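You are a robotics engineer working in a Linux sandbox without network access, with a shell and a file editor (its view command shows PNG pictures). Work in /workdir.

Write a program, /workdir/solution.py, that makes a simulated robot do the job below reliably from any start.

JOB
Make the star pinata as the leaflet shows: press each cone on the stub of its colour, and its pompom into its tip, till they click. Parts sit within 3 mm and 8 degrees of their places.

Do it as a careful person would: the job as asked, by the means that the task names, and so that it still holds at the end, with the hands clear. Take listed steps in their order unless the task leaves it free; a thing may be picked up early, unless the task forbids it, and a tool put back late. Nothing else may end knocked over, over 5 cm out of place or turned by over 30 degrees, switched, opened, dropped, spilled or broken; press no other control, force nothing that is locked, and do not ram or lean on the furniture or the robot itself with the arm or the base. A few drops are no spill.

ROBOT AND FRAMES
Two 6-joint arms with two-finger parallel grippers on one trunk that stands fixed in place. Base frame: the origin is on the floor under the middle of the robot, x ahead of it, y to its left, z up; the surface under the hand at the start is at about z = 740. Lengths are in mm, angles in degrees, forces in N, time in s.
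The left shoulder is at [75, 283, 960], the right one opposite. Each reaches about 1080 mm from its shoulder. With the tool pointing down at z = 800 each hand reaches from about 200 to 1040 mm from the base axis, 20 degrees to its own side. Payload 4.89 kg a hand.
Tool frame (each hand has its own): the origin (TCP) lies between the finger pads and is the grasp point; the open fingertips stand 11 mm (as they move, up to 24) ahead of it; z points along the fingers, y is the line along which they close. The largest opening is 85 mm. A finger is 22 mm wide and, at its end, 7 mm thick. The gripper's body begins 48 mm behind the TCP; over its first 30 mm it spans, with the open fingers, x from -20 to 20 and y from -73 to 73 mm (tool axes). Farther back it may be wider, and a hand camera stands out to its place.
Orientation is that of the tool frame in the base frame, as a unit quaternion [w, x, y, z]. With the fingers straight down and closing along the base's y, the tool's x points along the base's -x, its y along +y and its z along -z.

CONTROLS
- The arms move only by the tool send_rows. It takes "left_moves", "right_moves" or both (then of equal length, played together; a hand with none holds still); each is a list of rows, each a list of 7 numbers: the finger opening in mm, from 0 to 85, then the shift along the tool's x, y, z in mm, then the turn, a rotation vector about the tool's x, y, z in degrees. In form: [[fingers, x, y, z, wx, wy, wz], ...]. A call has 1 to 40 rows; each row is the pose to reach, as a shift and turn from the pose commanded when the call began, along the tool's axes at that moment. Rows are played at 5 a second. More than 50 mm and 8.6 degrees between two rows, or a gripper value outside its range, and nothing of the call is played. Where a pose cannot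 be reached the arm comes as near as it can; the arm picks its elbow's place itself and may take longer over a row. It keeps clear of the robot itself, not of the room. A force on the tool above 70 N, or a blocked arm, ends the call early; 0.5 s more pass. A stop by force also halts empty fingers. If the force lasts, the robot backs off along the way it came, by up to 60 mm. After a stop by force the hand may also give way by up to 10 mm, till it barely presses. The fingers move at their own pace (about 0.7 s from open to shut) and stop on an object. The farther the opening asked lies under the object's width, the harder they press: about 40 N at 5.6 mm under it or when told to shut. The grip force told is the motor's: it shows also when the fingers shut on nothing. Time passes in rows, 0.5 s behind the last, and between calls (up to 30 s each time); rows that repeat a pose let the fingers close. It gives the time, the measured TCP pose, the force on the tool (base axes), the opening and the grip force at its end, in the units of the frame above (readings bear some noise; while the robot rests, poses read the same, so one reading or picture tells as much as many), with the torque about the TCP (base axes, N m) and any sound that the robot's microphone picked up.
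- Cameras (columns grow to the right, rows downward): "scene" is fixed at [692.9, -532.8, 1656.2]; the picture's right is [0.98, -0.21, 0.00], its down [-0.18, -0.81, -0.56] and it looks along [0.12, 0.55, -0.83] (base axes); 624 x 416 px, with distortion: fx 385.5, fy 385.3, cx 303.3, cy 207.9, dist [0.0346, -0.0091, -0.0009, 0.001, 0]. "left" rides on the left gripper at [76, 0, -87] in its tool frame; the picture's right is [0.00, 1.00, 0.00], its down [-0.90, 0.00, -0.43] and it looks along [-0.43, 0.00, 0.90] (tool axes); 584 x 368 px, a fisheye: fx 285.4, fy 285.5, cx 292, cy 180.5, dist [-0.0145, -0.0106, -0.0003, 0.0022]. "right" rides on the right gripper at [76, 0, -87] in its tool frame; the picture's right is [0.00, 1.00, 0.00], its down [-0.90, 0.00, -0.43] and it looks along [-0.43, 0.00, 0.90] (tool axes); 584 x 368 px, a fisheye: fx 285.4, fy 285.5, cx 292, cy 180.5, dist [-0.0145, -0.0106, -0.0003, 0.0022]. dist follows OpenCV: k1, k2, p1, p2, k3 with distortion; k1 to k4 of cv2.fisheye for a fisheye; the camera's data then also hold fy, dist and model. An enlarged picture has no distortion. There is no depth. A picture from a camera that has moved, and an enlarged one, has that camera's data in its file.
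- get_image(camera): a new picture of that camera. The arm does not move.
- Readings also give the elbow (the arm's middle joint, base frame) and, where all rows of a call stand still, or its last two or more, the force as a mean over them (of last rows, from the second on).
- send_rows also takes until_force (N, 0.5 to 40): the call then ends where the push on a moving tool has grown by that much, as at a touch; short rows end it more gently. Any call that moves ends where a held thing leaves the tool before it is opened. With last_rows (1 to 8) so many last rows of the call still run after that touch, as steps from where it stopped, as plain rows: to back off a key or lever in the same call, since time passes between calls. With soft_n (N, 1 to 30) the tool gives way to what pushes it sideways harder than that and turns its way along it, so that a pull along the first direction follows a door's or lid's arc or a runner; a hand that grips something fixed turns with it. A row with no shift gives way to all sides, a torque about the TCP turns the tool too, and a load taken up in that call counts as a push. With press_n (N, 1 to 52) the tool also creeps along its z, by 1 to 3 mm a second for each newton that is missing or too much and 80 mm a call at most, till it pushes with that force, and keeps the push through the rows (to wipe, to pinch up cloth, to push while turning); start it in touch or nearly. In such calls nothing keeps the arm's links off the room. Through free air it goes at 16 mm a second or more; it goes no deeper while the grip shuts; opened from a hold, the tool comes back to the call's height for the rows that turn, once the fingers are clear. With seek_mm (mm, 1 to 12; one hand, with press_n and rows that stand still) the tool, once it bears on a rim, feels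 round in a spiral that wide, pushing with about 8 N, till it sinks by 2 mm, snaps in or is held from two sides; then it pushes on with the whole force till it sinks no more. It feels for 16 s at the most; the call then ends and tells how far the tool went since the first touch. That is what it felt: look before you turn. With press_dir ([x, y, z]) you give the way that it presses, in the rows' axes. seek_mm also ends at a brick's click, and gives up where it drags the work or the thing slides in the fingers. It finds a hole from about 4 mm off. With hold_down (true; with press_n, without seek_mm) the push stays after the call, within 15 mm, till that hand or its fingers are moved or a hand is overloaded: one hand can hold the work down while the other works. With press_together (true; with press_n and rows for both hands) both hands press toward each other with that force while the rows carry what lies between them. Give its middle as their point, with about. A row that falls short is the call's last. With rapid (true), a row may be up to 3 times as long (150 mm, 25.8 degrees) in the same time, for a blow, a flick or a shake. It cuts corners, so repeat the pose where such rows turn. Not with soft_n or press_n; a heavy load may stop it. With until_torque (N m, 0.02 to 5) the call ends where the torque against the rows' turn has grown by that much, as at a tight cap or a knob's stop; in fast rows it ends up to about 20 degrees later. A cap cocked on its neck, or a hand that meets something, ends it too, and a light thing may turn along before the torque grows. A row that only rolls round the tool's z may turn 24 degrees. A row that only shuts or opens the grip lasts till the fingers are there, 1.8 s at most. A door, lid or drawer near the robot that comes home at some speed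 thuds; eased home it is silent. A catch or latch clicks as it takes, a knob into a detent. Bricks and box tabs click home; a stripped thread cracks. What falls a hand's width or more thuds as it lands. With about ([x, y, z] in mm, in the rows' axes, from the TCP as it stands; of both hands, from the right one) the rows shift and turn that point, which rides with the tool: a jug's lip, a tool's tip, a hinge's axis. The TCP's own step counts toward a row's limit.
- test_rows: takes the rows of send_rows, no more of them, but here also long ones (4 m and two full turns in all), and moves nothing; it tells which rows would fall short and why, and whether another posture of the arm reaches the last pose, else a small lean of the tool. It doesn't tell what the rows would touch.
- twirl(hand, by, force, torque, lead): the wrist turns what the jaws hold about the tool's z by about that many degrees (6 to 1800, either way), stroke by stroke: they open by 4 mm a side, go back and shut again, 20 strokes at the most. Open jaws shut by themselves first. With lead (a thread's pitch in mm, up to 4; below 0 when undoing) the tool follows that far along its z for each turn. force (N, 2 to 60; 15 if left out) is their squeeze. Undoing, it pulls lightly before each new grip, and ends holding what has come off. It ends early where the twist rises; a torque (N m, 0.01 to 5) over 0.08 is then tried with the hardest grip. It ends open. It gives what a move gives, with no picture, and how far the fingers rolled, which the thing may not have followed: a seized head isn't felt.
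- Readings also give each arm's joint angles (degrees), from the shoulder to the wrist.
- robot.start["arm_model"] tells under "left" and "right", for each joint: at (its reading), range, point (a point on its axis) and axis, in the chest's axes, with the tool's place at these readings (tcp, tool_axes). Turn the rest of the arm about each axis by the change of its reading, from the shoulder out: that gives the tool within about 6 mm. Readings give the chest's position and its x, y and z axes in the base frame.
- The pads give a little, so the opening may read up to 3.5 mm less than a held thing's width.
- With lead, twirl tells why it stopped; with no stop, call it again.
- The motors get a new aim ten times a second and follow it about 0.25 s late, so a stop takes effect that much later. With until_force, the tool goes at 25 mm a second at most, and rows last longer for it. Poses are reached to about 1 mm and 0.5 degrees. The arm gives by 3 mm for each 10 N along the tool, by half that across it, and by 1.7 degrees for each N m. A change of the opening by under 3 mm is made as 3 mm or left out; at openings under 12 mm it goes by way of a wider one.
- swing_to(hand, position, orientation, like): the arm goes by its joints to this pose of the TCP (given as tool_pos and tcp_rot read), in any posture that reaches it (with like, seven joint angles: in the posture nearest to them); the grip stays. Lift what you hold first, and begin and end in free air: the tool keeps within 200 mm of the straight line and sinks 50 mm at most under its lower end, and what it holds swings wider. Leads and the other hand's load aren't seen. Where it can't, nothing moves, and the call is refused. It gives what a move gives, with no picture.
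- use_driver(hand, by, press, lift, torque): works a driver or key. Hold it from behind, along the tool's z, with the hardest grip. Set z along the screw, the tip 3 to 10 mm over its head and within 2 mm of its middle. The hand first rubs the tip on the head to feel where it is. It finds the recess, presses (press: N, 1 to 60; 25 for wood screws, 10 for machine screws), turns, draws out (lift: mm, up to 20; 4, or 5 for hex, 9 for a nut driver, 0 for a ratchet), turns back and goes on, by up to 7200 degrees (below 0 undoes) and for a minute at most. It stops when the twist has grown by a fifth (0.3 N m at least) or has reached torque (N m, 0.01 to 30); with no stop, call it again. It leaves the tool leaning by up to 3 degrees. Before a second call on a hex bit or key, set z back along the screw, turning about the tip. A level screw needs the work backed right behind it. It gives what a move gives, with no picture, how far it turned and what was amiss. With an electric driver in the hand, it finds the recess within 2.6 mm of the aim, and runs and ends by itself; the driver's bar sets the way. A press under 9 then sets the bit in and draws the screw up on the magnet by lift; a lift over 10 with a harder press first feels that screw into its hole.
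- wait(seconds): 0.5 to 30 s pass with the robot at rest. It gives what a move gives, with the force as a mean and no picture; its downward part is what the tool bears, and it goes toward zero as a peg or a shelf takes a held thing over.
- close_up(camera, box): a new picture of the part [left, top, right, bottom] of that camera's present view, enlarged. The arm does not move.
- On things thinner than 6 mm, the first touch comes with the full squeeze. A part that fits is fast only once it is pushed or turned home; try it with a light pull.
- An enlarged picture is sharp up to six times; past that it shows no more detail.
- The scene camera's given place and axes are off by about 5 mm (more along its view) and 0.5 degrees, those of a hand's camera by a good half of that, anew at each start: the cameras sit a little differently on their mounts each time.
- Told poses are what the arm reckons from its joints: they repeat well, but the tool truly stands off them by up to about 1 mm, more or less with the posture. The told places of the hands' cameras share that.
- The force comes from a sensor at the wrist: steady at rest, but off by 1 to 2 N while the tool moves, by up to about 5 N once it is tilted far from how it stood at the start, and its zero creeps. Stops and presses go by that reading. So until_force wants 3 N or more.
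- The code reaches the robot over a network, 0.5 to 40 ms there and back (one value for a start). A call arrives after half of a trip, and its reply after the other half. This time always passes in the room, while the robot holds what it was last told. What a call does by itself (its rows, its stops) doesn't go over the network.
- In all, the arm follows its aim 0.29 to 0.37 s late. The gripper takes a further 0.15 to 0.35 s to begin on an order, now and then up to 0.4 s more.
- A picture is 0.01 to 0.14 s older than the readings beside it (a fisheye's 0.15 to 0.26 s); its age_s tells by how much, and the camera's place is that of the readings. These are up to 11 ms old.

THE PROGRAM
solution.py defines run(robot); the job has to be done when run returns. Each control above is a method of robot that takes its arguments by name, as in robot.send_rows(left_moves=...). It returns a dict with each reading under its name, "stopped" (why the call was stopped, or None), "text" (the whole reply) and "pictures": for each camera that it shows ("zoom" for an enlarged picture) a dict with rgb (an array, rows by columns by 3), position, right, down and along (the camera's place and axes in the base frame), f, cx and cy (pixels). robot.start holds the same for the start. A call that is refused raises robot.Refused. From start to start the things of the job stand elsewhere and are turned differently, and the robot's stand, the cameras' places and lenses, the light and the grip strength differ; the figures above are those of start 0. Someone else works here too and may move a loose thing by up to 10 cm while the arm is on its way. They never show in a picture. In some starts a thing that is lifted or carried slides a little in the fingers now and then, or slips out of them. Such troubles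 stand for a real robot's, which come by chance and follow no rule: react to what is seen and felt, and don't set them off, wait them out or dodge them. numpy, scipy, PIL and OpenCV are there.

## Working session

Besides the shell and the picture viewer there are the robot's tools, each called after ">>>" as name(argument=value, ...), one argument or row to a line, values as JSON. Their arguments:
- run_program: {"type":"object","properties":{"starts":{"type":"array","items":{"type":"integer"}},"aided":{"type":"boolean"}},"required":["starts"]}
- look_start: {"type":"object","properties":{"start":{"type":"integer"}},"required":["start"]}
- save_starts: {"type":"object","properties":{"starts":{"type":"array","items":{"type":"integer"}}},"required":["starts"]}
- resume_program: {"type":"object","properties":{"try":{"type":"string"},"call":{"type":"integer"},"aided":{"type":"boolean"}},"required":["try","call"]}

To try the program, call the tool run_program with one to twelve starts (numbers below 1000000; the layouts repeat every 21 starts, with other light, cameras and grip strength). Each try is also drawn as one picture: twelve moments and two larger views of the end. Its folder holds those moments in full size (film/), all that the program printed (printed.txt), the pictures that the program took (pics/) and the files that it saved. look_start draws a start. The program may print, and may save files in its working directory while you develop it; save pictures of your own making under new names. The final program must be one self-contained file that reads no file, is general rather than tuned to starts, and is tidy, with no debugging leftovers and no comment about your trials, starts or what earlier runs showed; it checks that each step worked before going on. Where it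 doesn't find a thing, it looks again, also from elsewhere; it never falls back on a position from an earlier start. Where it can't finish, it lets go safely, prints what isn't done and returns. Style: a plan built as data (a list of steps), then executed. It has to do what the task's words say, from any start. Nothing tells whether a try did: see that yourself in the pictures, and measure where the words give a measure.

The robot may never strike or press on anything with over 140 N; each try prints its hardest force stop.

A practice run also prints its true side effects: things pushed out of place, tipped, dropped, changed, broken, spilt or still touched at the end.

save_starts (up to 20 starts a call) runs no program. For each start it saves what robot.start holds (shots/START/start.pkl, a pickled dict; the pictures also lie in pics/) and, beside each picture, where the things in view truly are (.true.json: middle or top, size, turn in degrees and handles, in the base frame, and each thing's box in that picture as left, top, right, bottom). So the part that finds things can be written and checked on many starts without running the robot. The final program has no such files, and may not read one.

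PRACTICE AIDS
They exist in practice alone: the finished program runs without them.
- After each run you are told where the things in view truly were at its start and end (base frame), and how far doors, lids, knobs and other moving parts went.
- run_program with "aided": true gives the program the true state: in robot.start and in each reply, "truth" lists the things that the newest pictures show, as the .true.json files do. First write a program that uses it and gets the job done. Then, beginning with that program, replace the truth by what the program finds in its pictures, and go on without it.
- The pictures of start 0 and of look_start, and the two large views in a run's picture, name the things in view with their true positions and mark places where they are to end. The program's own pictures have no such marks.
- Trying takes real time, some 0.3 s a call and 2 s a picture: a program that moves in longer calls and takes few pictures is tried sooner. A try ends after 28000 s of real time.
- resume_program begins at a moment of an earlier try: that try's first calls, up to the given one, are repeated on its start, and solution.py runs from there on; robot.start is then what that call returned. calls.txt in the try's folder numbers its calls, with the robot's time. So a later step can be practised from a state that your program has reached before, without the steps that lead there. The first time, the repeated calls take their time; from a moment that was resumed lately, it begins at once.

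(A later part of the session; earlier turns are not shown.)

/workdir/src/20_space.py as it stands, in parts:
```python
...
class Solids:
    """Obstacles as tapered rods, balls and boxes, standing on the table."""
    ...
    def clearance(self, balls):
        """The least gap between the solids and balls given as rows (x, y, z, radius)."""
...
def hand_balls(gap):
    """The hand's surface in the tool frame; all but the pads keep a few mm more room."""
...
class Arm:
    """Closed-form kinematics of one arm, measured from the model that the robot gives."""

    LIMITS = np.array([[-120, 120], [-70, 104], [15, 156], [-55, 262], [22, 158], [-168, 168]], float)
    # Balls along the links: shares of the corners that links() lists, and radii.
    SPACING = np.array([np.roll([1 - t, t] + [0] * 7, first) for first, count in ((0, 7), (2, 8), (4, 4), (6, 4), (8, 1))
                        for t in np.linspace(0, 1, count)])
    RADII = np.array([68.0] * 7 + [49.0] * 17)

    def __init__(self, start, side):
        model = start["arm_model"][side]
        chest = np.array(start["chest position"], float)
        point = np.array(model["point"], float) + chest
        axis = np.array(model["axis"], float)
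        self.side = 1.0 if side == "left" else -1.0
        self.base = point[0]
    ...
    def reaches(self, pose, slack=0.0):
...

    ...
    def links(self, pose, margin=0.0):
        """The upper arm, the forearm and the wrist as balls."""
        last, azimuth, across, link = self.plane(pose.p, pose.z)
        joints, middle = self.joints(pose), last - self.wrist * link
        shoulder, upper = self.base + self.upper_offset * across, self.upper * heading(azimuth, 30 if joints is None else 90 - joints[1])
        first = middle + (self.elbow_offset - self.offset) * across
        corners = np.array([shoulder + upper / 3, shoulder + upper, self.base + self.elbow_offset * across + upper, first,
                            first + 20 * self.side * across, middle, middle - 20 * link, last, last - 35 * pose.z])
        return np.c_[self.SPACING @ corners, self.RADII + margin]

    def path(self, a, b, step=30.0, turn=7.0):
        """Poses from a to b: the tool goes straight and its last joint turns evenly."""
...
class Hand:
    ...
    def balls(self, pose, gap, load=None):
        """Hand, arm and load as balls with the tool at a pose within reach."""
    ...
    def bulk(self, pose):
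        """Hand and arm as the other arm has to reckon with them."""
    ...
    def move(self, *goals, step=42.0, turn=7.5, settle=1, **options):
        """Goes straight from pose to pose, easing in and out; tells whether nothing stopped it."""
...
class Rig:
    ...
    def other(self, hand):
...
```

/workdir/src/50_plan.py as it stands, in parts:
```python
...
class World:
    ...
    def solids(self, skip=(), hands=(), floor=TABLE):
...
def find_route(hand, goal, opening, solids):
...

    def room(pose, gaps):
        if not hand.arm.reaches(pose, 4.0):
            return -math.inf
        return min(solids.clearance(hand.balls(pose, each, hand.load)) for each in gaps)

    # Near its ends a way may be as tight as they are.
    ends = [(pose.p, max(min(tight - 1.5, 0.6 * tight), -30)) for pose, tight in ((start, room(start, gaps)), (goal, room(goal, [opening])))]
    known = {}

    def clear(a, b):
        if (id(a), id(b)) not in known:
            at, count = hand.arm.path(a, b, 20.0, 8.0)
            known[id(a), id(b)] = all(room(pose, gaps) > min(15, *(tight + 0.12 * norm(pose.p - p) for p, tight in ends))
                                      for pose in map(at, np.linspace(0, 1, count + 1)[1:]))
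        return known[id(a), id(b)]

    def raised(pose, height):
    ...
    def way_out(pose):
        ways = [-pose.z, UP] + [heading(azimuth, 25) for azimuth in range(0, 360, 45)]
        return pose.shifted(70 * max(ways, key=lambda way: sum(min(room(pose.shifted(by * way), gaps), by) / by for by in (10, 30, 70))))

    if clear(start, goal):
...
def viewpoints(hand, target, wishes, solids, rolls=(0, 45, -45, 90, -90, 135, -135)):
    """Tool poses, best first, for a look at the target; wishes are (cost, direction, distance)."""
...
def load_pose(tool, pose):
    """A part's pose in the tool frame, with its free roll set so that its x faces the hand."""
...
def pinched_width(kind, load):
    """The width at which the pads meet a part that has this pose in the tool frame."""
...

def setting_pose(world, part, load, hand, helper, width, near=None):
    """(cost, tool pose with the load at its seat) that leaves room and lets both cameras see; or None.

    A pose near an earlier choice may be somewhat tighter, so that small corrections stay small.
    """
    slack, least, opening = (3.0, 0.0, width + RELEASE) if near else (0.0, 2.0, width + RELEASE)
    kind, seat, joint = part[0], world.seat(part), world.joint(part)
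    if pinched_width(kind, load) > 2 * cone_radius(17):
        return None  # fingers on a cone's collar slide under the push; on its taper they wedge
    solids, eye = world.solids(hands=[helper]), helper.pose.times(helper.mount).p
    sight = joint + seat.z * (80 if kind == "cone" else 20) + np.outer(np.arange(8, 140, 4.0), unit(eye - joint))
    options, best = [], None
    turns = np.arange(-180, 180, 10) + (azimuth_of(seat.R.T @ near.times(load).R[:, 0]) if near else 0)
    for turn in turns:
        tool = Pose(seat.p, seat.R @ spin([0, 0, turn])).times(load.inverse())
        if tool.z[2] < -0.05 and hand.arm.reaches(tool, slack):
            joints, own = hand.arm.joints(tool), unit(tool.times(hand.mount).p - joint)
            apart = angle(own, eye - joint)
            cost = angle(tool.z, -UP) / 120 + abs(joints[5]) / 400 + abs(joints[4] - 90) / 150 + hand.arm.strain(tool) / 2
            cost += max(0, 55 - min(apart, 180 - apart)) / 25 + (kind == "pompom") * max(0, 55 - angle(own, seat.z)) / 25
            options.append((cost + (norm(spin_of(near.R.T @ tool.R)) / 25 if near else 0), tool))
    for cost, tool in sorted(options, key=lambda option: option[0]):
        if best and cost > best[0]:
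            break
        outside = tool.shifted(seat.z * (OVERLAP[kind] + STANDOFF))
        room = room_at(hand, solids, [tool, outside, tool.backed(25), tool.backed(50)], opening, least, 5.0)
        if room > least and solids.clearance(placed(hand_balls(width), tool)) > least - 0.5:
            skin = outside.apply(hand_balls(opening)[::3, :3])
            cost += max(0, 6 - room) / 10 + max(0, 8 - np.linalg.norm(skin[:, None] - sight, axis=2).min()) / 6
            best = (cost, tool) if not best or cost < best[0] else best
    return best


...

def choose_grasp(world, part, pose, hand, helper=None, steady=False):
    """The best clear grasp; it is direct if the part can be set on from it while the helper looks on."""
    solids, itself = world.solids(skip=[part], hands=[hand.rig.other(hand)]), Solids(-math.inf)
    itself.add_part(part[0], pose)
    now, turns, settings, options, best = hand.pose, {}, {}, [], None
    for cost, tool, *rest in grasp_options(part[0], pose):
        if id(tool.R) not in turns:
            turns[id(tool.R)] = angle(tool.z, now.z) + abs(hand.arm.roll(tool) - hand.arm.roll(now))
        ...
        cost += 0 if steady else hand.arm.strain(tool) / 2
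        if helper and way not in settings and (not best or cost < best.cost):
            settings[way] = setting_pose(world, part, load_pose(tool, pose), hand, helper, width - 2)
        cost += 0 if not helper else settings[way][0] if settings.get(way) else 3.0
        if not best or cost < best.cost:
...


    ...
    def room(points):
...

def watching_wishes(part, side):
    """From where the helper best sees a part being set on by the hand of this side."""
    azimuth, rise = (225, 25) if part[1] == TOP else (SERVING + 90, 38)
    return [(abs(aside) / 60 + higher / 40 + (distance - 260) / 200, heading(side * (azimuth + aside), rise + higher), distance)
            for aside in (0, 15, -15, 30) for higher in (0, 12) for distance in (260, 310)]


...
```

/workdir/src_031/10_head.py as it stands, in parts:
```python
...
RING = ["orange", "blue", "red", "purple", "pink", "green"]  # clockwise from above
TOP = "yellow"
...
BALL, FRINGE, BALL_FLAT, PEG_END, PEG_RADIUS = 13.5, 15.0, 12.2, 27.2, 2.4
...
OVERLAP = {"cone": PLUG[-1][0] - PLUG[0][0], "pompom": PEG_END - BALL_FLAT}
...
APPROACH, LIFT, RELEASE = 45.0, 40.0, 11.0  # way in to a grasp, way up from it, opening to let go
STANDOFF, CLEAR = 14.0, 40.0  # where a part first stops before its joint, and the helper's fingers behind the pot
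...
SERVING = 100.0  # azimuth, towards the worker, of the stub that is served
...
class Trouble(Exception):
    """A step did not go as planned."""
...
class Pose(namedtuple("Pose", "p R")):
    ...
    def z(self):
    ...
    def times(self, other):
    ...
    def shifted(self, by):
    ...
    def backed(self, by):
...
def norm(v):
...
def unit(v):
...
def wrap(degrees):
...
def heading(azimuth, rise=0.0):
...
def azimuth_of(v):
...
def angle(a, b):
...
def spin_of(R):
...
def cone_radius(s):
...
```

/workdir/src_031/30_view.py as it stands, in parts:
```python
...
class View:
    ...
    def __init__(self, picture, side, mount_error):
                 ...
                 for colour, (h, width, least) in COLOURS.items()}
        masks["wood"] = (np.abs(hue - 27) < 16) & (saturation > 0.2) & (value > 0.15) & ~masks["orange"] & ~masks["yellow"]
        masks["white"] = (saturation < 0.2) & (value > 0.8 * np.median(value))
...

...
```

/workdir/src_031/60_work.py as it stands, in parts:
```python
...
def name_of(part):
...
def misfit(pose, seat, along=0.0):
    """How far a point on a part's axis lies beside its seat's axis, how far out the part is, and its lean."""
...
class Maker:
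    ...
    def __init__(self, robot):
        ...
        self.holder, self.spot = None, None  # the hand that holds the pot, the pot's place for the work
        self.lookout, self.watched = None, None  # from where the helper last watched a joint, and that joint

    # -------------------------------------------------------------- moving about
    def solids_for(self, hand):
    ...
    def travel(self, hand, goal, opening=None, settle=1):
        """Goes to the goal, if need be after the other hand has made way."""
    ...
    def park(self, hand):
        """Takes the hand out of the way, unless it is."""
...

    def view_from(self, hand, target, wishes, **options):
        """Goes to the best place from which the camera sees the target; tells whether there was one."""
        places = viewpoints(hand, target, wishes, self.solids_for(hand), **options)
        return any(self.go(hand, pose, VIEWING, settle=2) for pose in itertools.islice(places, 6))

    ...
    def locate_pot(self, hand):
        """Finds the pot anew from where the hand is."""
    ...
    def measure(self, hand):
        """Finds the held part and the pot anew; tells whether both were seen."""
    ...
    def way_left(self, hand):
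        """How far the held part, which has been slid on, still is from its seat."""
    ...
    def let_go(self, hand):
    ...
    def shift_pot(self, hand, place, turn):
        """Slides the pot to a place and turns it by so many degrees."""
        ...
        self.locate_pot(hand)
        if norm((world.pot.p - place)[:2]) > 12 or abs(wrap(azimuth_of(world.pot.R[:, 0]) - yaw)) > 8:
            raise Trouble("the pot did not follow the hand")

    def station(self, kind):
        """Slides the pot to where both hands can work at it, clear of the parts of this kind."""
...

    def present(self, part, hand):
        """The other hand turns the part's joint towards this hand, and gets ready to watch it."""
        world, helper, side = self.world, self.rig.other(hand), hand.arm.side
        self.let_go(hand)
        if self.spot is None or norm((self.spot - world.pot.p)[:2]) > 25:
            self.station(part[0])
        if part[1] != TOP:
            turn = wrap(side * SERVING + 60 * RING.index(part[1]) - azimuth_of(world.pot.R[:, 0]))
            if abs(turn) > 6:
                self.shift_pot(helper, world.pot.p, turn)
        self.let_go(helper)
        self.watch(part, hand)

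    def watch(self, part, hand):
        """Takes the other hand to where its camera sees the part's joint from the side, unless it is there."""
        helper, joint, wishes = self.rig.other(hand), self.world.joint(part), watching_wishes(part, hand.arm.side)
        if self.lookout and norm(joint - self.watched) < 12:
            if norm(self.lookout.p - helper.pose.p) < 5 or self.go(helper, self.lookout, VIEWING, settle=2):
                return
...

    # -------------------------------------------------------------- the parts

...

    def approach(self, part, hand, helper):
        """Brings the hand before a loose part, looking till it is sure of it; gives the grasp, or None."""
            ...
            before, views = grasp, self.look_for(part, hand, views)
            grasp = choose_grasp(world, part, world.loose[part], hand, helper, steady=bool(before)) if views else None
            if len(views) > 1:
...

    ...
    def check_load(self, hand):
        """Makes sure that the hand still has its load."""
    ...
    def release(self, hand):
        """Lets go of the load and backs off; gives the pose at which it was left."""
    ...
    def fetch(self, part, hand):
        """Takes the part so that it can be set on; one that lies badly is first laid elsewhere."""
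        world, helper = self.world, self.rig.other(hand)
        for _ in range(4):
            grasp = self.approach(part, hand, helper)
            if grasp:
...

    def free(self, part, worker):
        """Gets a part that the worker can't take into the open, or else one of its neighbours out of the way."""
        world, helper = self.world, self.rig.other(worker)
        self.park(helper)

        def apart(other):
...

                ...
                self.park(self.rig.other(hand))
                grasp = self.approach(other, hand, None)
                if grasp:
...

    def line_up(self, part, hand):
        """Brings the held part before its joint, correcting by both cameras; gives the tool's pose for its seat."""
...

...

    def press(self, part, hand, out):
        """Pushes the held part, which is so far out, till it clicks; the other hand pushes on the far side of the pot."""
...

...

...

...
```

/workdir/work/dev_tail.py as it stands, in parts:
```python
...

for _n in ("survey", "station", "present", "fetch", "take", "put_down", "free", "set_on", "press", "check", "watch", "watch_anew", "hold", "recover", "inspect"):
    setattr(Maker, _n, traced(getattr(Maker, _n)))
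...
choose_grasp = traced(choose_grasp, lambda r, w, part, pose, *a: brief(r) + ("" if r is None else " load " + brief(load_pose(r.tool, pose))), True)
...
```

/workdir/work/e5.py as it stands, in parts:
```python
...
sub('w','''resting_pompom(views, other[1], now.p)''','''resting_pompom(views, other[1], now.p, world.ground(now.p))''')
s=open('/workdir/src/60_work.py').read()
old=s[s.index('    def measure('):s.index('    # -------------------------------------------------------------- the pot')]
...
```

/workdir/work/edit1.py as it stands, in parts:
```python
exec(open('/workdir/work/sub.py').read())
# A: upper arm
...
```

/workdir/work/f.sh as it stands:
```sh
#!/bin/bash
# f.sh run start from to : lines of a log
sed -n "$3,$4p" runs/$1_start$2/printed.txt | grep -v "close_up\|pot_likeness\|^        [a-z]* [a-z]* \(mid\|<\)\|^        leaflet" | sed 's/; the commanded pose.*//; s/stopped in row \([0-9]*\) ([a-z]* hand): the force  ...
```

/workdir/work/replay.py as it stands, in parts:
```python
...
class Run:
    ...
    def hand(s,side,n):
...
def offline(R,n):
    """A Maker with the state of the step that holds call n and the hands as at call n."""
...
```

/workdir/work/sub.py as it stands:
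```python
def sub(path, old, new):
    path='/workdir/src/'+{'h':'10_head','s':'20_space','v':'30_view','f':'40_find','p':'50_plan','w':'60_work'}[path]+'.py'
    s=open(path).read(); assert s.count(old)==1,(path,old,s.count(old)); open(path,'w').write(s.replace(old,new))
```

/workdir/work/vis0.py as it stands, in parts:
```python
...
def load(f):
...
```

```bash
cd /workdir && cat > work/t25.py <<'E'
exec(open('/workdir/work/replay.py').read())
np.set_printoptions(precision=0,suppress=True,linewidth=200)
ok=[]
for name in sorted(glob.glob('runs/%s*'%(sys.argv[1] if len(sys.argv)>1 else '031'))):
    name=os.path.basename(name); R=Run(name); m=offline(R,R.states[0]['n']+1)
    for h in m.hands: h.arm=Arm(R.states[0]['state'],h.side)
    for n,(nm,a,r) in R.rep.items():
        if nm!='send_rows': continue
        P={s:R.hand(s,n) for s in m.rig.hands}; c=[]
        for h in m.hands:
            o=m.rig.other(h); S=Solids(-1e9); S.balls=o.bulk(P[o.side][0]); c.append(round(S.clearance(h.balls(*P[h.side]))))
        if 'would meet' in r['text']: print('refused',name,n,c)
        else: ok.append((min(c),name,n))
ok.sort(); print(ok[:30])
E
python work/t25.py
```

```text
refused 031_start1 341 [-3, -3]
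refused 031_start1 359 [8, 8]
refused 031_start1 377 [-17, -17]
refused 031_start1 394 [-16, -16]
refused 031_start3 341 [-2, -2]
refused 031_start3 353 [-2, -2]
refused 031_start3 365 [-1, -1]
refused 031_start3 377 [-5, -5]
refused 031_start5 401 [6, 6]
refused 031_start5 415 [8, 8]
refused 031_start5 417 [8, 8]
refused 031_start5 418 [8, 8]
refused 031_start5 432 [6, 6]
refused 031_start5 434 [6, 6]
refused 031_start5 435 [6, 6]
refused 031_start5 449 [6, 6]
refused 031_start5 451 [5, 5]
refused 031_start5 452 [5, 5]
refused 031_start7 112 [-25, -25]
refused 031_start7 200 [-26, -26]
refused 031_start7 231 [-27, -27]
refused 031_start7 262 [-26, -26]
refused 031_start7 293 [-25, -25]
refused 031_start8 172 [-30, -30]
refused 031_start9 322 [-24, -24]
refused 031_start9 323 [-24, -24]
refused 031_start9 324 [-24, -24]
refused 031_start9 325 [-24, -24]
refused 031_start9 326 [-24, -24]
refused 031_start9 327 [-24, -24]
[(-21, '031_start8', 355), (-20, '031_start8', 357), (-18, '031_start5', 116), (-18, '031_start8', 360), (-16, '031_start11', 578), (-15, '031_start12', 368), (-15, '031_start5', 114), (-13, '031_start7', 140), (-12, '031_start5', 345), (-12, '031_start8', 426), (-11, '031_start12', 365), (-10, '031_start1', 296), (-10, '031_start12', 397), (-9, '031_start12', 366), (-8, '031_start12', 367), (-8, '031_start6', 765), (-8, '031_start6', 772), (-7, '031_start2', 328), (-7, '031_start5', 258), (-6, '031_start1', 293), (-6, '031_start1', 374), (-6, '031_start1', 376), (-6, '031_start1', 391), (-6, '031_start10', 314), (-6, '031_start11', 577), (-6, '031_start5', 340), (-6, '031_start5', 342), (-5, '031_start1', 393), (-5, '031_start3', 135), (-5, '031_start6', 768)]
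```

```bash
cd /workdir && cat > work/edit2.py <<'E'
exec(open('/workdir/work/sub.py').read())
sub('s','last - 35 * pose.z','last - 52 * pose.z')
# B: each opening has its own tight ends
sub('p','''    def room(pose, gaps):
        if not hand.arm.reaches(pose, 4.0):
            return -math.inf
        return min(solids.clearance(hand.balls(pose, each, hand.load)) for each in gaps)

    # Near its ends a way may be as tight as they are.
    ends = [(pose.p, max(min(tight - 1.5, 0.6 * tight), -30)) for pose, tight in ((start, room(start, gaps)), (goal, room(goal, [opening])))]
    known = {}

    def clear(a, b):
        if (id(a), id(b)) not in known:
            at, count = hand.arm.path(a, b, 20.0, 8.0)
            known[id(a), id(b)] = all(room(pose, gaps) > min(15, *(tight + 0.12 * norm(pose.p - p) for p, tight in ends))
                                      for pose in map(at, np.linspace(0, 1, count + 1)[1:]))
        return known[id(a), id(b)]
''','''    def room(pose, gap):
        return solids.clearance(hand.balls(pose, gap, hand.load)) if hand.arm.reaches(pose, 4.0) else -math.inf

    ends, known = {gap: [(pose.p, room(pose, gap)) for pose in (start, goal)] for gap in gaps}, {}

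    def needed(pose, gap):
        """Near its ends a way may be as tight as they are."""
        return min(15, *(max(min(tight - 1.5, 0.6 * tight), -30) + 0.12 * norm(pose.p - p) for p, tight in ends[gap]))

    def clear(a, b):
        if (id(a), id(b)) not in known:
            at, count = hand.arm.path(a, b, 20.0, 8.0)
            poses = map(at, np.linspace(0, 1, count + 1)[1:])
            known[id(a), id(b)] = all(room(pose, gap) > needed(pose, gap) for pose in poses for gap in gaps)
        return known[id(a), id(b)]
''')
sub('p','''        return pose.shifted(70 * max(ways, key=lambda way: sum(min(room(pose.shifted(by * way), gaps), by) / by for by in (10, 30, 70))))
''','''        return pose.shifted(70 * max(ways, key=lambda way: sum(min(room(pose.shifted(by * way), gap), by) / by
                                                               for by in (10, 30, 70) for gap in gaps)))
''')
# D
sub('v','''        masks["wood"] =''','''        masks["yellow"] |= (np.abs(hue - 32) < 6) & (saturation > 0.74) & (value > 0.1) & (value < 0.65)  # in the shade
        masks["wood"] =''')
E
python work/edit2.py; python work/t25.py | tail -32 | cut -c1-200 | head -20; cat work/t23.py; W=220 work/f.sh 031 8 400 425
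```

```text
refused 031_start1 341 [-15, -15]
refused 031_start1 359 [0, 0]
refused 031_start1 377 [-32, -32]
refused 031_start1 394 [-30, -30]
refused 031_start3 341 [-15, -15]
refused 031_start3 353 [-15, -15]
refused 031_start3 365 [-14, -14]
refused 031_start3 377 [-18, -18]
refused 031_start5 401 [-1, -1]
refused 031_start5 415 [0, 0]
refused 031_start5 417 [0, 0]
refused 031_start5 418 [0, 0]
refused 031_start5 432 [-2, -2]
refused 031_start5 434 [-2, -2]
refused 031_start5 435 [-2, -2]
refused 031_start5 449 [-3, -3]
refused 031_start5 451 [-4, -4]
refused 031_start5 452 [-4, -4]
refused 031_start7 112 [-34, -34]
refused 031_start7 200 [-35, -35]
exec(open('/workdir/work/replay.py').read())
import re
np.set_printoptions(precision=2,suppress=True,linewidth=200)
def hsv(v): return cv2.split(cv2.cvtColor(cv2.GaussianBlur(v.rgb,(0,0),0.8),cv2.COLOR_RGB2HSV))
for s in (2,6,8,10,11,12):
    R=Run(f'031_start{s}')
    seen=set()
    for kind,n,d in R.notes:
        if kind!='measure': continue
        part,load=d['load']
        if part[0]!='pompom' or part in seen: continue
        seen.add(part)
        side=R.rep[n][1]['camera']; v=R.view(n); tool=R.hand(side,n)[0]; c=tool.times(load).p
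        m=v.paint(c+sphere(100)*10.5)>0; m&=v.hidden==0
        h,sa,va=hsv(v); h=wrap(h-COLOURS[part[1]][0])+COLOURS[part[1]][0]
        print(s,n,part[1],'hue',np.percentile(h[m],[3,10,50,90,97]).round(),'sat',np.percentile(sa[m],[3,10,50]),'val',np.percentile(va[m],[3,50,97]),'mask %.2f'%v.mask[part[1]][m].mean())
  = measure seat [ 6.5  0.7 32.2] lean 16.9 moved [ 0.9 -1.9  6.9] 17.0 | red cone mid [732.5 170.6 882.9] az 103 tilt 82 [truth #198 [733. 172. 881.] tilt 81 yaw -165.0] | pot [754.   48.1 832.1] yaw 98.8 [truth #198 [7
  #199 t394 L 7 rows  -> [741.1 155.1 899.7] F[-0.1 -0.8 -1.3] gap 40.3/13 of 35.5
    like (0.91, 0.88) taker (0.71, 0.94)
    like (0.91, 0.88) taker (0.71, 0.94)
  = measure seat [ 0.2  0.2 31.6] lean 0.2 moved [ 0.3 -0.1 -0. ] 0.2 | red cone mid [735.6 169.  889.1] az 99 tilt 65 [truth #201 [735. 171. 887.] tilt 65 yaw -166.0] | pot [754.2  47.5 831.9] yaw 98.8 [truth #201 [753.
  #202 t395 L 2 rows  -> [741.3 154.8 900. ] F[ 0.  -0.5 -1.1] gap 40.3/14 of 35.5
  #203 t399 L 14 rows {'until_force': 5} -> [744.7 128.2 886.8] F[ 0.2 -0.4  0.2] gap 40.3/13 of 35.5 TOUCH 14
    like (0.90, 0.80) taker (0.61, 0.67)
  = way_left 1.5 pot [753.7  47.5 831.9] yaw 98.7 [truth #205 [753.  49. 812.] tilt 0 yaw 99.0] (0.4s)
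  press (cone, red) left 1.54
    = find_route None (0.3s)
fit cone red: the right hand finds no clear way
recover
  #206 t404 R 16 rows  -> [ 499.  -399.6 1100.2] F[-0.7  0.1  0.4] gap 80.5/0 of 80.0
  put_down left left
    #207 t407 L 11 rows  -> [782.  235.1 799.9] F[ 0.  -0.3  0.1] gap 40.3/14 of 35.5
    #208 t410 L 11 rows {'until_force': 4} -> [782.  234.3 776. ] F[0.6 0.3 2.1] gap 39.9/13 of 35.5 TOUCH 11
    #209 t411 L 2 rows  -> [782.1 234.3 776. ] F[0.5 0.  1. ] gap 52.1/0 of 51.9
    #210 t413 L 6 rows  -> [780.8 241.  820.8] F[-0.1 -0.3  0.1] gap 52.1/0 of 51.9
  #211 t416 L 13 rows  -> [ 498.9  398.6 1100. ] F[ 0.6 -0.7 -0.1] gap 52.1/0 of 51.9
  survey
    #212 t419 L 13 rows  -> [ 731.5  130.7 1147.4] F[0.5 0.5 0.3] gap 84.8/0 of 85.0
```

```bash
cd /workdir && grep -n "lies badly" runs/031_start*/printed.txt; for a in $(grep -n "lies badly" runs/031_start*/printed.txt | sed 's/runs.031_start\([0-9]*\).printed.txt:\([0-9]*\):.*/\1:\2/'); do s=${a%:*}; l=${a#*:}; echo "--- $s"; W=230 work/f.sh 031 $s $((l-12)) $l | grep -v "like (" | tail -7; done
```

```text
runs/031_start10/printed.txt:701:fit pompom blue: the blue pompom lies badly in the fingers
runs/031_start10/printed.txt:753:fit pompom blue: the blue pompom lies badly in the fingers
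runs/031_start12/printed.txt:195:fit cone blue: the blue cone lies badly in the fingers
runs/031_start12/printed.txt:450:fit cone purple: the purple cone lies badly in the fingers
runs/031_start12/printed.txt:916:fit pompom blue: the blue pompom lies badly in the fingers
runs/031_start12/printed.txt:1351:fit pompom pink: the pink pompom lies badly in the fingers
runs/031_start5/printed.txt:386:fit cone purple: the purple cone lies badly in the fingers
runs/031_start6/printed.txt:1172:fit pompom green: the green pompom lies badly in the fingers
runs/031_start8/printed.txt:1251:fit pompom yellow: the yellow pompom lies badly in the fingers
--- 10
    #359 t696 R 2 rows  -> [ 748.5 -437.   773.3] F[-0.1 -0.2  0.1] gap 24.8/28 of 17.0
    #360 t697 R 5 rows  -> [ 748.2 -437.2  812.6] F[-0.5  0.3 -0.5] gap 24.8/28 of 17.0
set_on (pompom, blue) right
  watch (pompom, blue) right
  #361 t700 R 12 rows  -> [ 714.9 -167.3  932.3] F[-0.6  0.6  0.8] gap 25.2/29 of 17.0
  = measure seat [ 3.6  0.9 30.8] lean 48.7 peg [23.6 -3.6 12.8] moved [ 1.  -0.5  1.3] 49.1 | blue pompom mid [ 714.7 -151.9  918.3] az -114 tilt 113 [truth #363 [ 713. -151.  917.] tilt 115 yaw -62.0] | pot [752.8  10.9 831.4] y
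fit pompom blue: the blue pompom lies badly in the fingers
--- 10
    #385 t749 R 2 rows  -> [ 738.7 -480.5  771.3] F[-0.3  0.6  0. ] gap 24.8/28 of 17.0
    #386 t751 R 5 rows  -> [ 738.9 -479.6  810.8] F[-0.4  0.6 -0.9] gap 24.8/28 of 17.0
set_on (pompom, blue) right
  watch (pompom, blue) right
  #387 t754 R 13 rows  -> [ 717.9 -157.7  929. ] F[-0.7  0.9 -0.2] gap 25.6/29 of 17.0
  = measure seat [ 0.3 -0.2 29.1] lean 5.6 peg [ 0.5 -2.8  2. ] moved [ 1.4 -1.5 -0.9] 5.3 | blue pompom mid [ 715.5 -152.6  908.3] az -109 tilt 66 [truth #389 [ 714. -152.  908.] tilt 66 yaw 30.0] | pot [751.4  11.  831.4] yaw -1
fit pompom blue: the blue pompom lies badly in the fingers
--- 12
    #85 t175 L 5 rows  -> [728.5 444.9 823.3] F[ 0.7  0.2 -0.9] gap 40.0/9 of 35.4
set_on (cone, blue) left
  watch (cone, blue) left
  #86 t181 L 23 rows  -> [733.9 257.6 869.6] F[ 0.5  0.8 -0.7] gap 39.6/8 of 35.4
  #87 t184 L 16 rows  -> [735.  134.8 897.8] F[ 0.9  0.7 -0.9] gap 40.0/9 of 35.4
  = measure seat [ 2.2 -0.9 32.9] lean 5.2 moved [-0.1 -1.6  2.6] 5.7 | blue cone mid [730.4 148.  888.7] az 100 tilt 70 [truth #89 [730. 150. 886.] tilt 70 yaw -166.0] | pot [751.5  25.  832.9] yaw 39.1 [truth #89 [751.  27. 812.
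fit cone blue: the blue cone lies badly in the fingers
--- 12
    #218 t439 L 2 rows  -> [835.6 263.8 775.6] F[0.6 0.  0.6] gap 38.8/6 of 35.6
    #219 t440 L 5 rows  -> [835.5 264.  815.8] F[ 0.4 -0.4 -0.1] gap 38.8/7 of 35.6
set_on (cone, purple) left
  watch (cone, purple) left
  #220 t443 L 11 rows  -> [737.1 129.  895.8] F[ 1.1  0.3 -1.3] gap 39.2/7 of 35.6
  = measure seat [-0.5 -0.9 33.3] lean 0.4 moved [-1.1 -0.2  0.8] 0.7 | purple cone mid [732.8 141.8 890.6] az 99 tilt 65 [truth #222 [732. 144. 888.] tilt 64 yaw 21.0] | pot [754.2  19.1 832.8] yaw 159.7 [truth #222 [753.  22. 81
fit cone purple: the purple cone lies badly in the fingers
--- 12
    #453 t912 R 2 rows  -> [ 857.5 -145.9  793.8] F[-1.3 -0.4  4.4] gap 25.6/25 of 17.0
    #454 t914 R 5 rows  -> [ 857.6 -145.9  833.2] F[-1.1 -0.7  1.4] gap 25.6/25 of 17.0
set_on (pompom, blue) right
  watch (pompom, blue) right
  #455 t919 R 23 rows  -> [ 705.5 -110.2  929.8] F[-0.5 -1.6  1.1] gap 24.8/17 of 17.0
  = measure seat [ 4.4 -0.4 32.9] lean 20.7 peg [4.1 9.2 7.5] moved [-1.5 -2.6  6.3] 20.6 | blue pompom mid [705.8 -94.9 917.5] az -80 tilt 66 [truth #457 [707. -94. 914.] tilt 66 yaw -180.0] | pot [746.3  68.6 832.8] yaw -163.2 [
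fit pompom blue: the blue pompom lies badly in the fingers
--- 12
  take (pompom, pink) right Grasp(cost 3.7 <[ 902.6 -321.5  772.5] z az 35.2 tilt 164.2 x az 96.9> open 37 direct True)
    #677 t1338 R 10 rows {'until_force': 5} -> [ 901.9 -321.5  772. ] F[-0.7 -0.7  1.6] gap 37.2/0 of 37.0
    #678 t1340 R 2 rows  -> [ 901.8 -321.6  772.1] F[-0.6 -1.   1.6] gap 24.8/20 of 17.0
    #679 t1342 R 5 rows  -> [ 902.3 -321.2  812.3] F[-0.6 -0.7  0.4] gap 24.8/20 of 17.0
set_on (pompom, pink) right
  watch (pompom, pink) right
fit pompom pink: the pink pompom lies badly in the fingers
--- 5
    #188 t372 L 2 rows  -> [873.3 289.2 780.2] F[-0.5 -1.   1.2] gap 39.8/14 of 35.4
    #189 t374 L 5 rows  -> [873.9 289.9 820.4] F[-0.4 -1.3  0.8] gap 39.8/14 of 35.4
set_on (cone, purple) left
  watch (cone, purple) left
  #190 t377 L 13 rows  -> [732.   14.8 898.3] F[-0.3  0.8 -0.1] gap 40.2/16 of 35.4
  = measure seat [ 3.1  2.6 31.7] lean 3.0 moved [ 2.3 -0.5  1.7] 3.0 | purple cone mid [728.8  23.5 889.1] az 101 tilt 68 [truth #192 [728.  24. 888.] tilt 67 yaw -166.0] | pot [748.1 -97.6 831.3] yaw 159.9 [truth #192 [747. -97.
fit cone purple: the purple cone lies badly in the fingers
--- 6
  take (pompom, green) right Grasp(cost 4.1 <[ 744.4 -487.1  770.4] z az 116.0 tilt 158.9 x az -62.7> open 37 direct True)
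    #610 t1188 R 10 rows {'until_force': 5} -> [ 744.4 -486.5  771. ] F[-1.   0.5  1.3] gap 36.8/0 of 37.0
    #611 t1190 R 2 rows  -> [ 744.4 -486.6  770.9] F[-0.5  1.2  1.2] gap 24.4/23 of 17.0
    #612 t1191 R 5 rows  -> [ 744.9 -486.7  811.1] F[-1.2  0.5  0.4] gap 24.4/24 of 17.0
set_on (pompom, green) right
  watch (pompom, green) right
fit pompom green: the green pompom lies badly in the fingers
--- 8
set_on (pompom, yellow) right
  watch (pompom, yellow) right
  #636 t1232 R 17 rows  -> [ 731.3   74.3 1033.2] F[ 2.   1.8 -4.7] gap 26.1/31 of 17.0
  = measure seat [ 3.  -1.6 27.8] lean 5.4 peg [ 5.3 -0.5  0.7] moved [-0.4  2.6 -0.2] 5.5 | yellow pompom mid [ 736.8   89.1 1014.2] az 44 tilt 5 [truth #638 [ 736.   88. 1014.] tilt 6 yaw -105.0] | pot [740.8  89.3 831.3] yaw 78
  #639 t1234 R 3 rows  -> [ 734.4   73.2 1023.9] F[ 2.3  2.9 -5.1] gap 24.8/32 of 17.0
  = measure seat [ 0.8 -0.4 18.3] lean 23.1 peg [ 8.7 -7.6 -6.7] moved [-1.4 -0.2 -1.1] 23.1 | yellow pompom mid [ 737.2   90.2 1005.8] az -24 tilt 23 [truth #641 [ 737.   89. 1005.] tilt 25 yaw -105.0] | pot [741.   88.7 831.8] y
fit pompom yellow: the yellow pompom lies badly in the fingers
```

```bash
cd /workdir && cat > work/edit3.py <<'E'
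exec(open('/workdir/work/sub.py').read())
sub('s','RADII = np.array([68.0] * 7 + [49.0] * 17)','RADII = np.array([68.0] * 7 + [49.0] * 16 + [56.0])')
sub('p','''def setting_pose(world, part, load, hand, helper, width, near=None):
    """(cost, tool pose with the load at its seat) that leaves room and lets both cameras see; or None.

    A pose near an earlier choice may be somewhat tighter, so that small corrections stay small.
    """
    slack, least, opening = (3.0, 0.0, width + RELEASE) if near else (0.0, 2.0, width + RELEASE)
    kind, seat, joint = part[0], world.seat(part), world.joint(part)
    if pinched_width(kind, load) > 2 * cone_radius(17):
        return None  # fingers on a cone's collar slide under the push; on its taper they wedge
    solids, eye = world.solids(hands=[helper]), helper.pose.times(helper.mount).p
    sight = joint + seat.z * (80 if kind == "cone" else 20) + np.outer(np.arange(8, 140, 4.0), unit(eye - joint))
''','''def usual_sight(part, hand):
    """The direction from which the other hand best sees this one set a part on."""
    azimuth, rise = (225, 25) if part[1] == TOP else (SERVING + 90, 38)
    return heading(hand.arm.side * azimuth, rise)


def lack_of_depth(first, second):
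    """The cost of two lines of sight that are too alike to tell a place in depth."""
    return max(0, abs(angle(first, second) - 90) - 35) / 25


def setting_pose(world, part, load, hand, width, least, near=None):
    """(cost, tool pose with the load at its seat) that leaves the least room and lets both cameras see; or None.

    With near, an earlier choice, small corrections stay small.
    """
    kind, seat, joint = part[0], world.seat(part), world.joint(part)
    if pinched_width(kind, load) > 2 * cone_radius(15 + 1.5 * least):
        return None  # fingers on a cone's collar slide under the push; on its taper they wedge
    solids, usual = world.solids(hands=[hand.rig.other(hand)]), usual_sight(part, hand)
    sight = joint + seat.z * (80 if kind == "cone" else 20) + np.outer(np.arange(8, 140, 4.0), usual)
''')
sub('p','''        if tool.z[2] < -0.05 and hand.arm.reaches(tool, slack):
            joints, own = hand.arm.joints(tool), unit(tool.times(hand.mount).p - joint)
            apart = angle(own, eye - joint)
''','''        if tool.z[2] < -0.05 and hand.arm.reaches(tool, 3.0 - least):
            joints, own = hand.arm.joints(tool), tool.times(hand.mount).p - joint
''')
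sub('p','''            cost += max(0, 55 - min(apart, 180 - apart)) / 25 + (kind''','''            cost += lack_of_depth(own, usual) + (kind''')
sub('p','''tool.backed(25), tool.backed(50)], opening, least, 5.0)''','''tool.backed(25), tool.backed(50)], width + RELEASE, least, 5.0)''')
sub('p','''hand_balls(opening)[::3, :3])
            cost += max(0, 6 - room)''','''hand_balls(width)[::3, :3])
            cost += max(0, 6 - room)''')
sub('p','''def choose_grasp(world, part, pose, hand, helper=None, steady=False):
    """The best clear grasp; it is direct if the part can be set on from it while the helper looks on."""
''','''def choose_grasp(world, part, pose, hand, to_set=False, steady=False):
    """The best clear grasp; if the part is to be set on, a grasp is direct that allows it."""
''')
sub('p','''        if helper and way not in settings and (not best or cost < best.cost):
            settings[way] = setting_pose(world, part, load_pose(tool, pose), hand, helper, width - 2)
        cost += 0 if not helper else''','''        if to_set and way not in settings and (not best or cost < best.cost):
            settings[way] = setting_pose(world, part, load_pose(tool, pose), hand, width - 2, 3.0)
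        cost += 0 if not to_set else''')
sub('p','''def watching_wishes(part, side):
    """From where the helper best sees a part being set on by the hand of this side."""
    azimuth, rise = (225, 25) if part[1] == TOP else (SERVING + 90, 38)
    return [(abs(aside) / 60 + higher / 40 + (distance - 260) / 200, heading(side * (azimuth + aside), rise + higher), distance)
            for aside in (0, 15, -15, 30) for higher in (0, 12) for distance in (260, 310)]
''','''def watching_wishes(world, hand, used):
    """From where the other hand best sees this one's load at its joint: from the side, and not as it did before."""
    part = hand.load[0]
    axis, own, usual = world.seat(part).z, hand.pose.times(hand.mount).p - world.joint(part), usual_sight(part, hand)
    ways = [heading(azimuth_of(usual) + aside, rise) for aside in range(0, 360, 15) for rise in (14, 26, 38, 50, 62)]
    return [(angle(way, usual) / 60 + lack_of_depth(own, way) + 2 * sum(angle(way, other) < 20 for other in used)
             + (distance - 260) / 200, way, distance) for way in ways if abs(way @ axis) < 0.5 for distance in (260, 310)]
''')

sub('w','''        self.lookout, self.watched = None, None  # from where the helper last watched a joint, and that joint
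''','''        self.sights = []  # the directions from which the present joint has been watched
''')
sub('w','''    def view_from(self, hand, target, wishes, **options):
        """Goes to the best place from which the camera sees the target; tells whether there was one."""
        places = viewpoints(hand, target, wishes, self.solids_for(hand), **options)
''','''    def view_from(self, hand, target, wishes, solids=None, **options):
        """Goes to the best place from which the camera sees the target; tells whether there was one."""
        places = viewpoints(hand, target, wishes, solids or self.solids_for(hand), **options)
''')
s=open('/workdir/src/60_work.py').read()
a=s.index('    def present('); b=s.index('    # -------------------------------------------------------------- the parts')
s=s[:a]+'''    def present(self, part, hand):
        """The other hand turns the part's joint towards this hand, and makes way."""
        world, helper = self.world, self.rig.other(hand)
        self.let_go(hand)
        if self.spot is None or norm((self.spot - world.pot.p)[:2]) > 25:
            self.station(part[0])
        if part[1] != TOP:
            yaw = hand.arm.side * SERVING + 60 * RING.index(part[1])
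            for _ in range(4):  # the pot may lag behind the fingers
                turn = wrap(yaw - azimuth_of(world.pot.R[:, 0]))
                if abs(turn) < 8:
                    break
                self.shift_pot(helper, world.pot.p, turn)
            else:
                raise Trouble("the pot does not turn with the hand")
        self.park(helper)

'''+s[b:]
open('/workdir/src/60_work.py','w').write(s)
sub('w','''        if norm((world.pot.p - place)[:2]) > 12 or abs(wrap(azimuth_of(world.pot.R[:, 0]) - yaw)) > 8:
''','''        if norm((world.pot.p - place)[:2]) > 12:
''')
sub('w','def approach(self, part, hand, helper):','def approach(self, part, hand, to_set):')
sub('w','world.loose[part], hand, helper, steady','world.loose[part], hand, to_set, steady')
sub('w','''        world, helper = self.world, self.rig.other(hand)
        for _ in range(4):
            grasp = self.approach(part, hand, helper)''','''        for _ in range(4):
            grasp = self.approach(part, hand, to_set=True)''')
sub('w','''        world, helper = self.world, self.rig.other(worker)
        self.park(helper)
''','''        world, helper = self.world, self.rig.other(worker)
''')
sub('w','self.approach(other, hand, None)','self.approach(other, hand, to_set=False)')
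s=open('/workdir/src/60_work.py').read()
a=s.index('    def line_up('); b=s.index('    def press(')
s=s[:a]+'''    def watch(self, hand, seated):
        """Takes the other hand to a new sight of the held part's joint, clear of this hand's ways to and from the seat."""
        helper, joint = self.rig.other(hand), self.world.joint(hand.load[0])
        solids = self.solids_for(helper)
        solids.balls += hand.bulk(seated) + hand.bulk(seated.backed(APPROACH))
        if not self.view_from(helper, joint, watching_wishes(self.world, hand, self.sights), solids):
            raise Trouble("there is no place to watch from")
        self.sights.append(helper.pose.times(helper.mount).p - joint)

    def line_up(self, part, hand):
        """Brings the held part before its joint, correcting by both cameras; gives the tool's pose for its seat."""
        world, kind = self.world, part[0]
        lead, near, tolerance = (0.0, STANDOFF, 3.0) if kind == "cone" else (-PEG_END, 5.0, 1.0)
        aligned = False
        for again in (False,) + (True,) * 6:
            setting = setting_pose(world, part, hand.load[1], hand, hand.gap, 0.0 if again else 1.0, hand.pose if again else None)
            if setting is None:
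                raise Trouble(f"{name_of(part)} lies badly in the fingers")
            seated = setting[1]
            goal = seated.shifted(world.seat(part).z * (OVERLAP[kind] + (near if again else STANDOFF)))
            if aligned and norm(spin_of(goal.R.T @ hand.pose.R)) < 8:
                hand.move(goal, step=4.0, turn=3.0)
                return seated
            helper_was = self.rig.other(hand).pose.p
            self.travel(hand, goal, settle=2)
            self.check_load(hand)
            if not again or norm(self.rig.other(hand).pose.p - helper_was) > 5:
                self.watch(hand, seated)
            if not self.measure(hand):
                self.locate_pot(self.rig.other(hand))
                self.watch(hand, seated)
                if not self.measure(hand):
                    raise Trouble(f"{name_of(part)} is not seen before its joint")
            beside, out, lean = misfit(hand.pose.times(hand.load[1]), world.seat(part), lead)
            aligned = beside < tolerance and lean < 4 and abs(out - OVERLAP[kind] - near) < 4
        raise Trouble(f"{name_of(part)} does not line up")

    def set_on(self, part, hand):
        """Slides the held part on, presses it till it clicks, and only then lets go of it."""
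        self.sights = []
        for _ in range(3):
            seated = self.line_up(part, hand)
            before, clicks = hand.pose, self.rig.clicks
            hand.move(seated, step=2.5, until_force=5)
            out = self.way_left(hand)
            if self.rig.clicks == clicks and out < 6:
                self.press(part, hand, out)
            if self.rig.clicks > clicks:
                self.world.fitted.append(part)
                self.release(hand)
                return
            hand.move(before, step=4.0)
        raise Trouble(f"{name_of(part)} does not click")

'''+s[b:]
open('/workdir/src/60_work.py','w').write(s)
E
python work/edit3.py && sed -i 's/"watch", "watch_anew", /"watch", /' work/dev_tail.py && ./build.sh dev
```

```text
2207 solution.py
```

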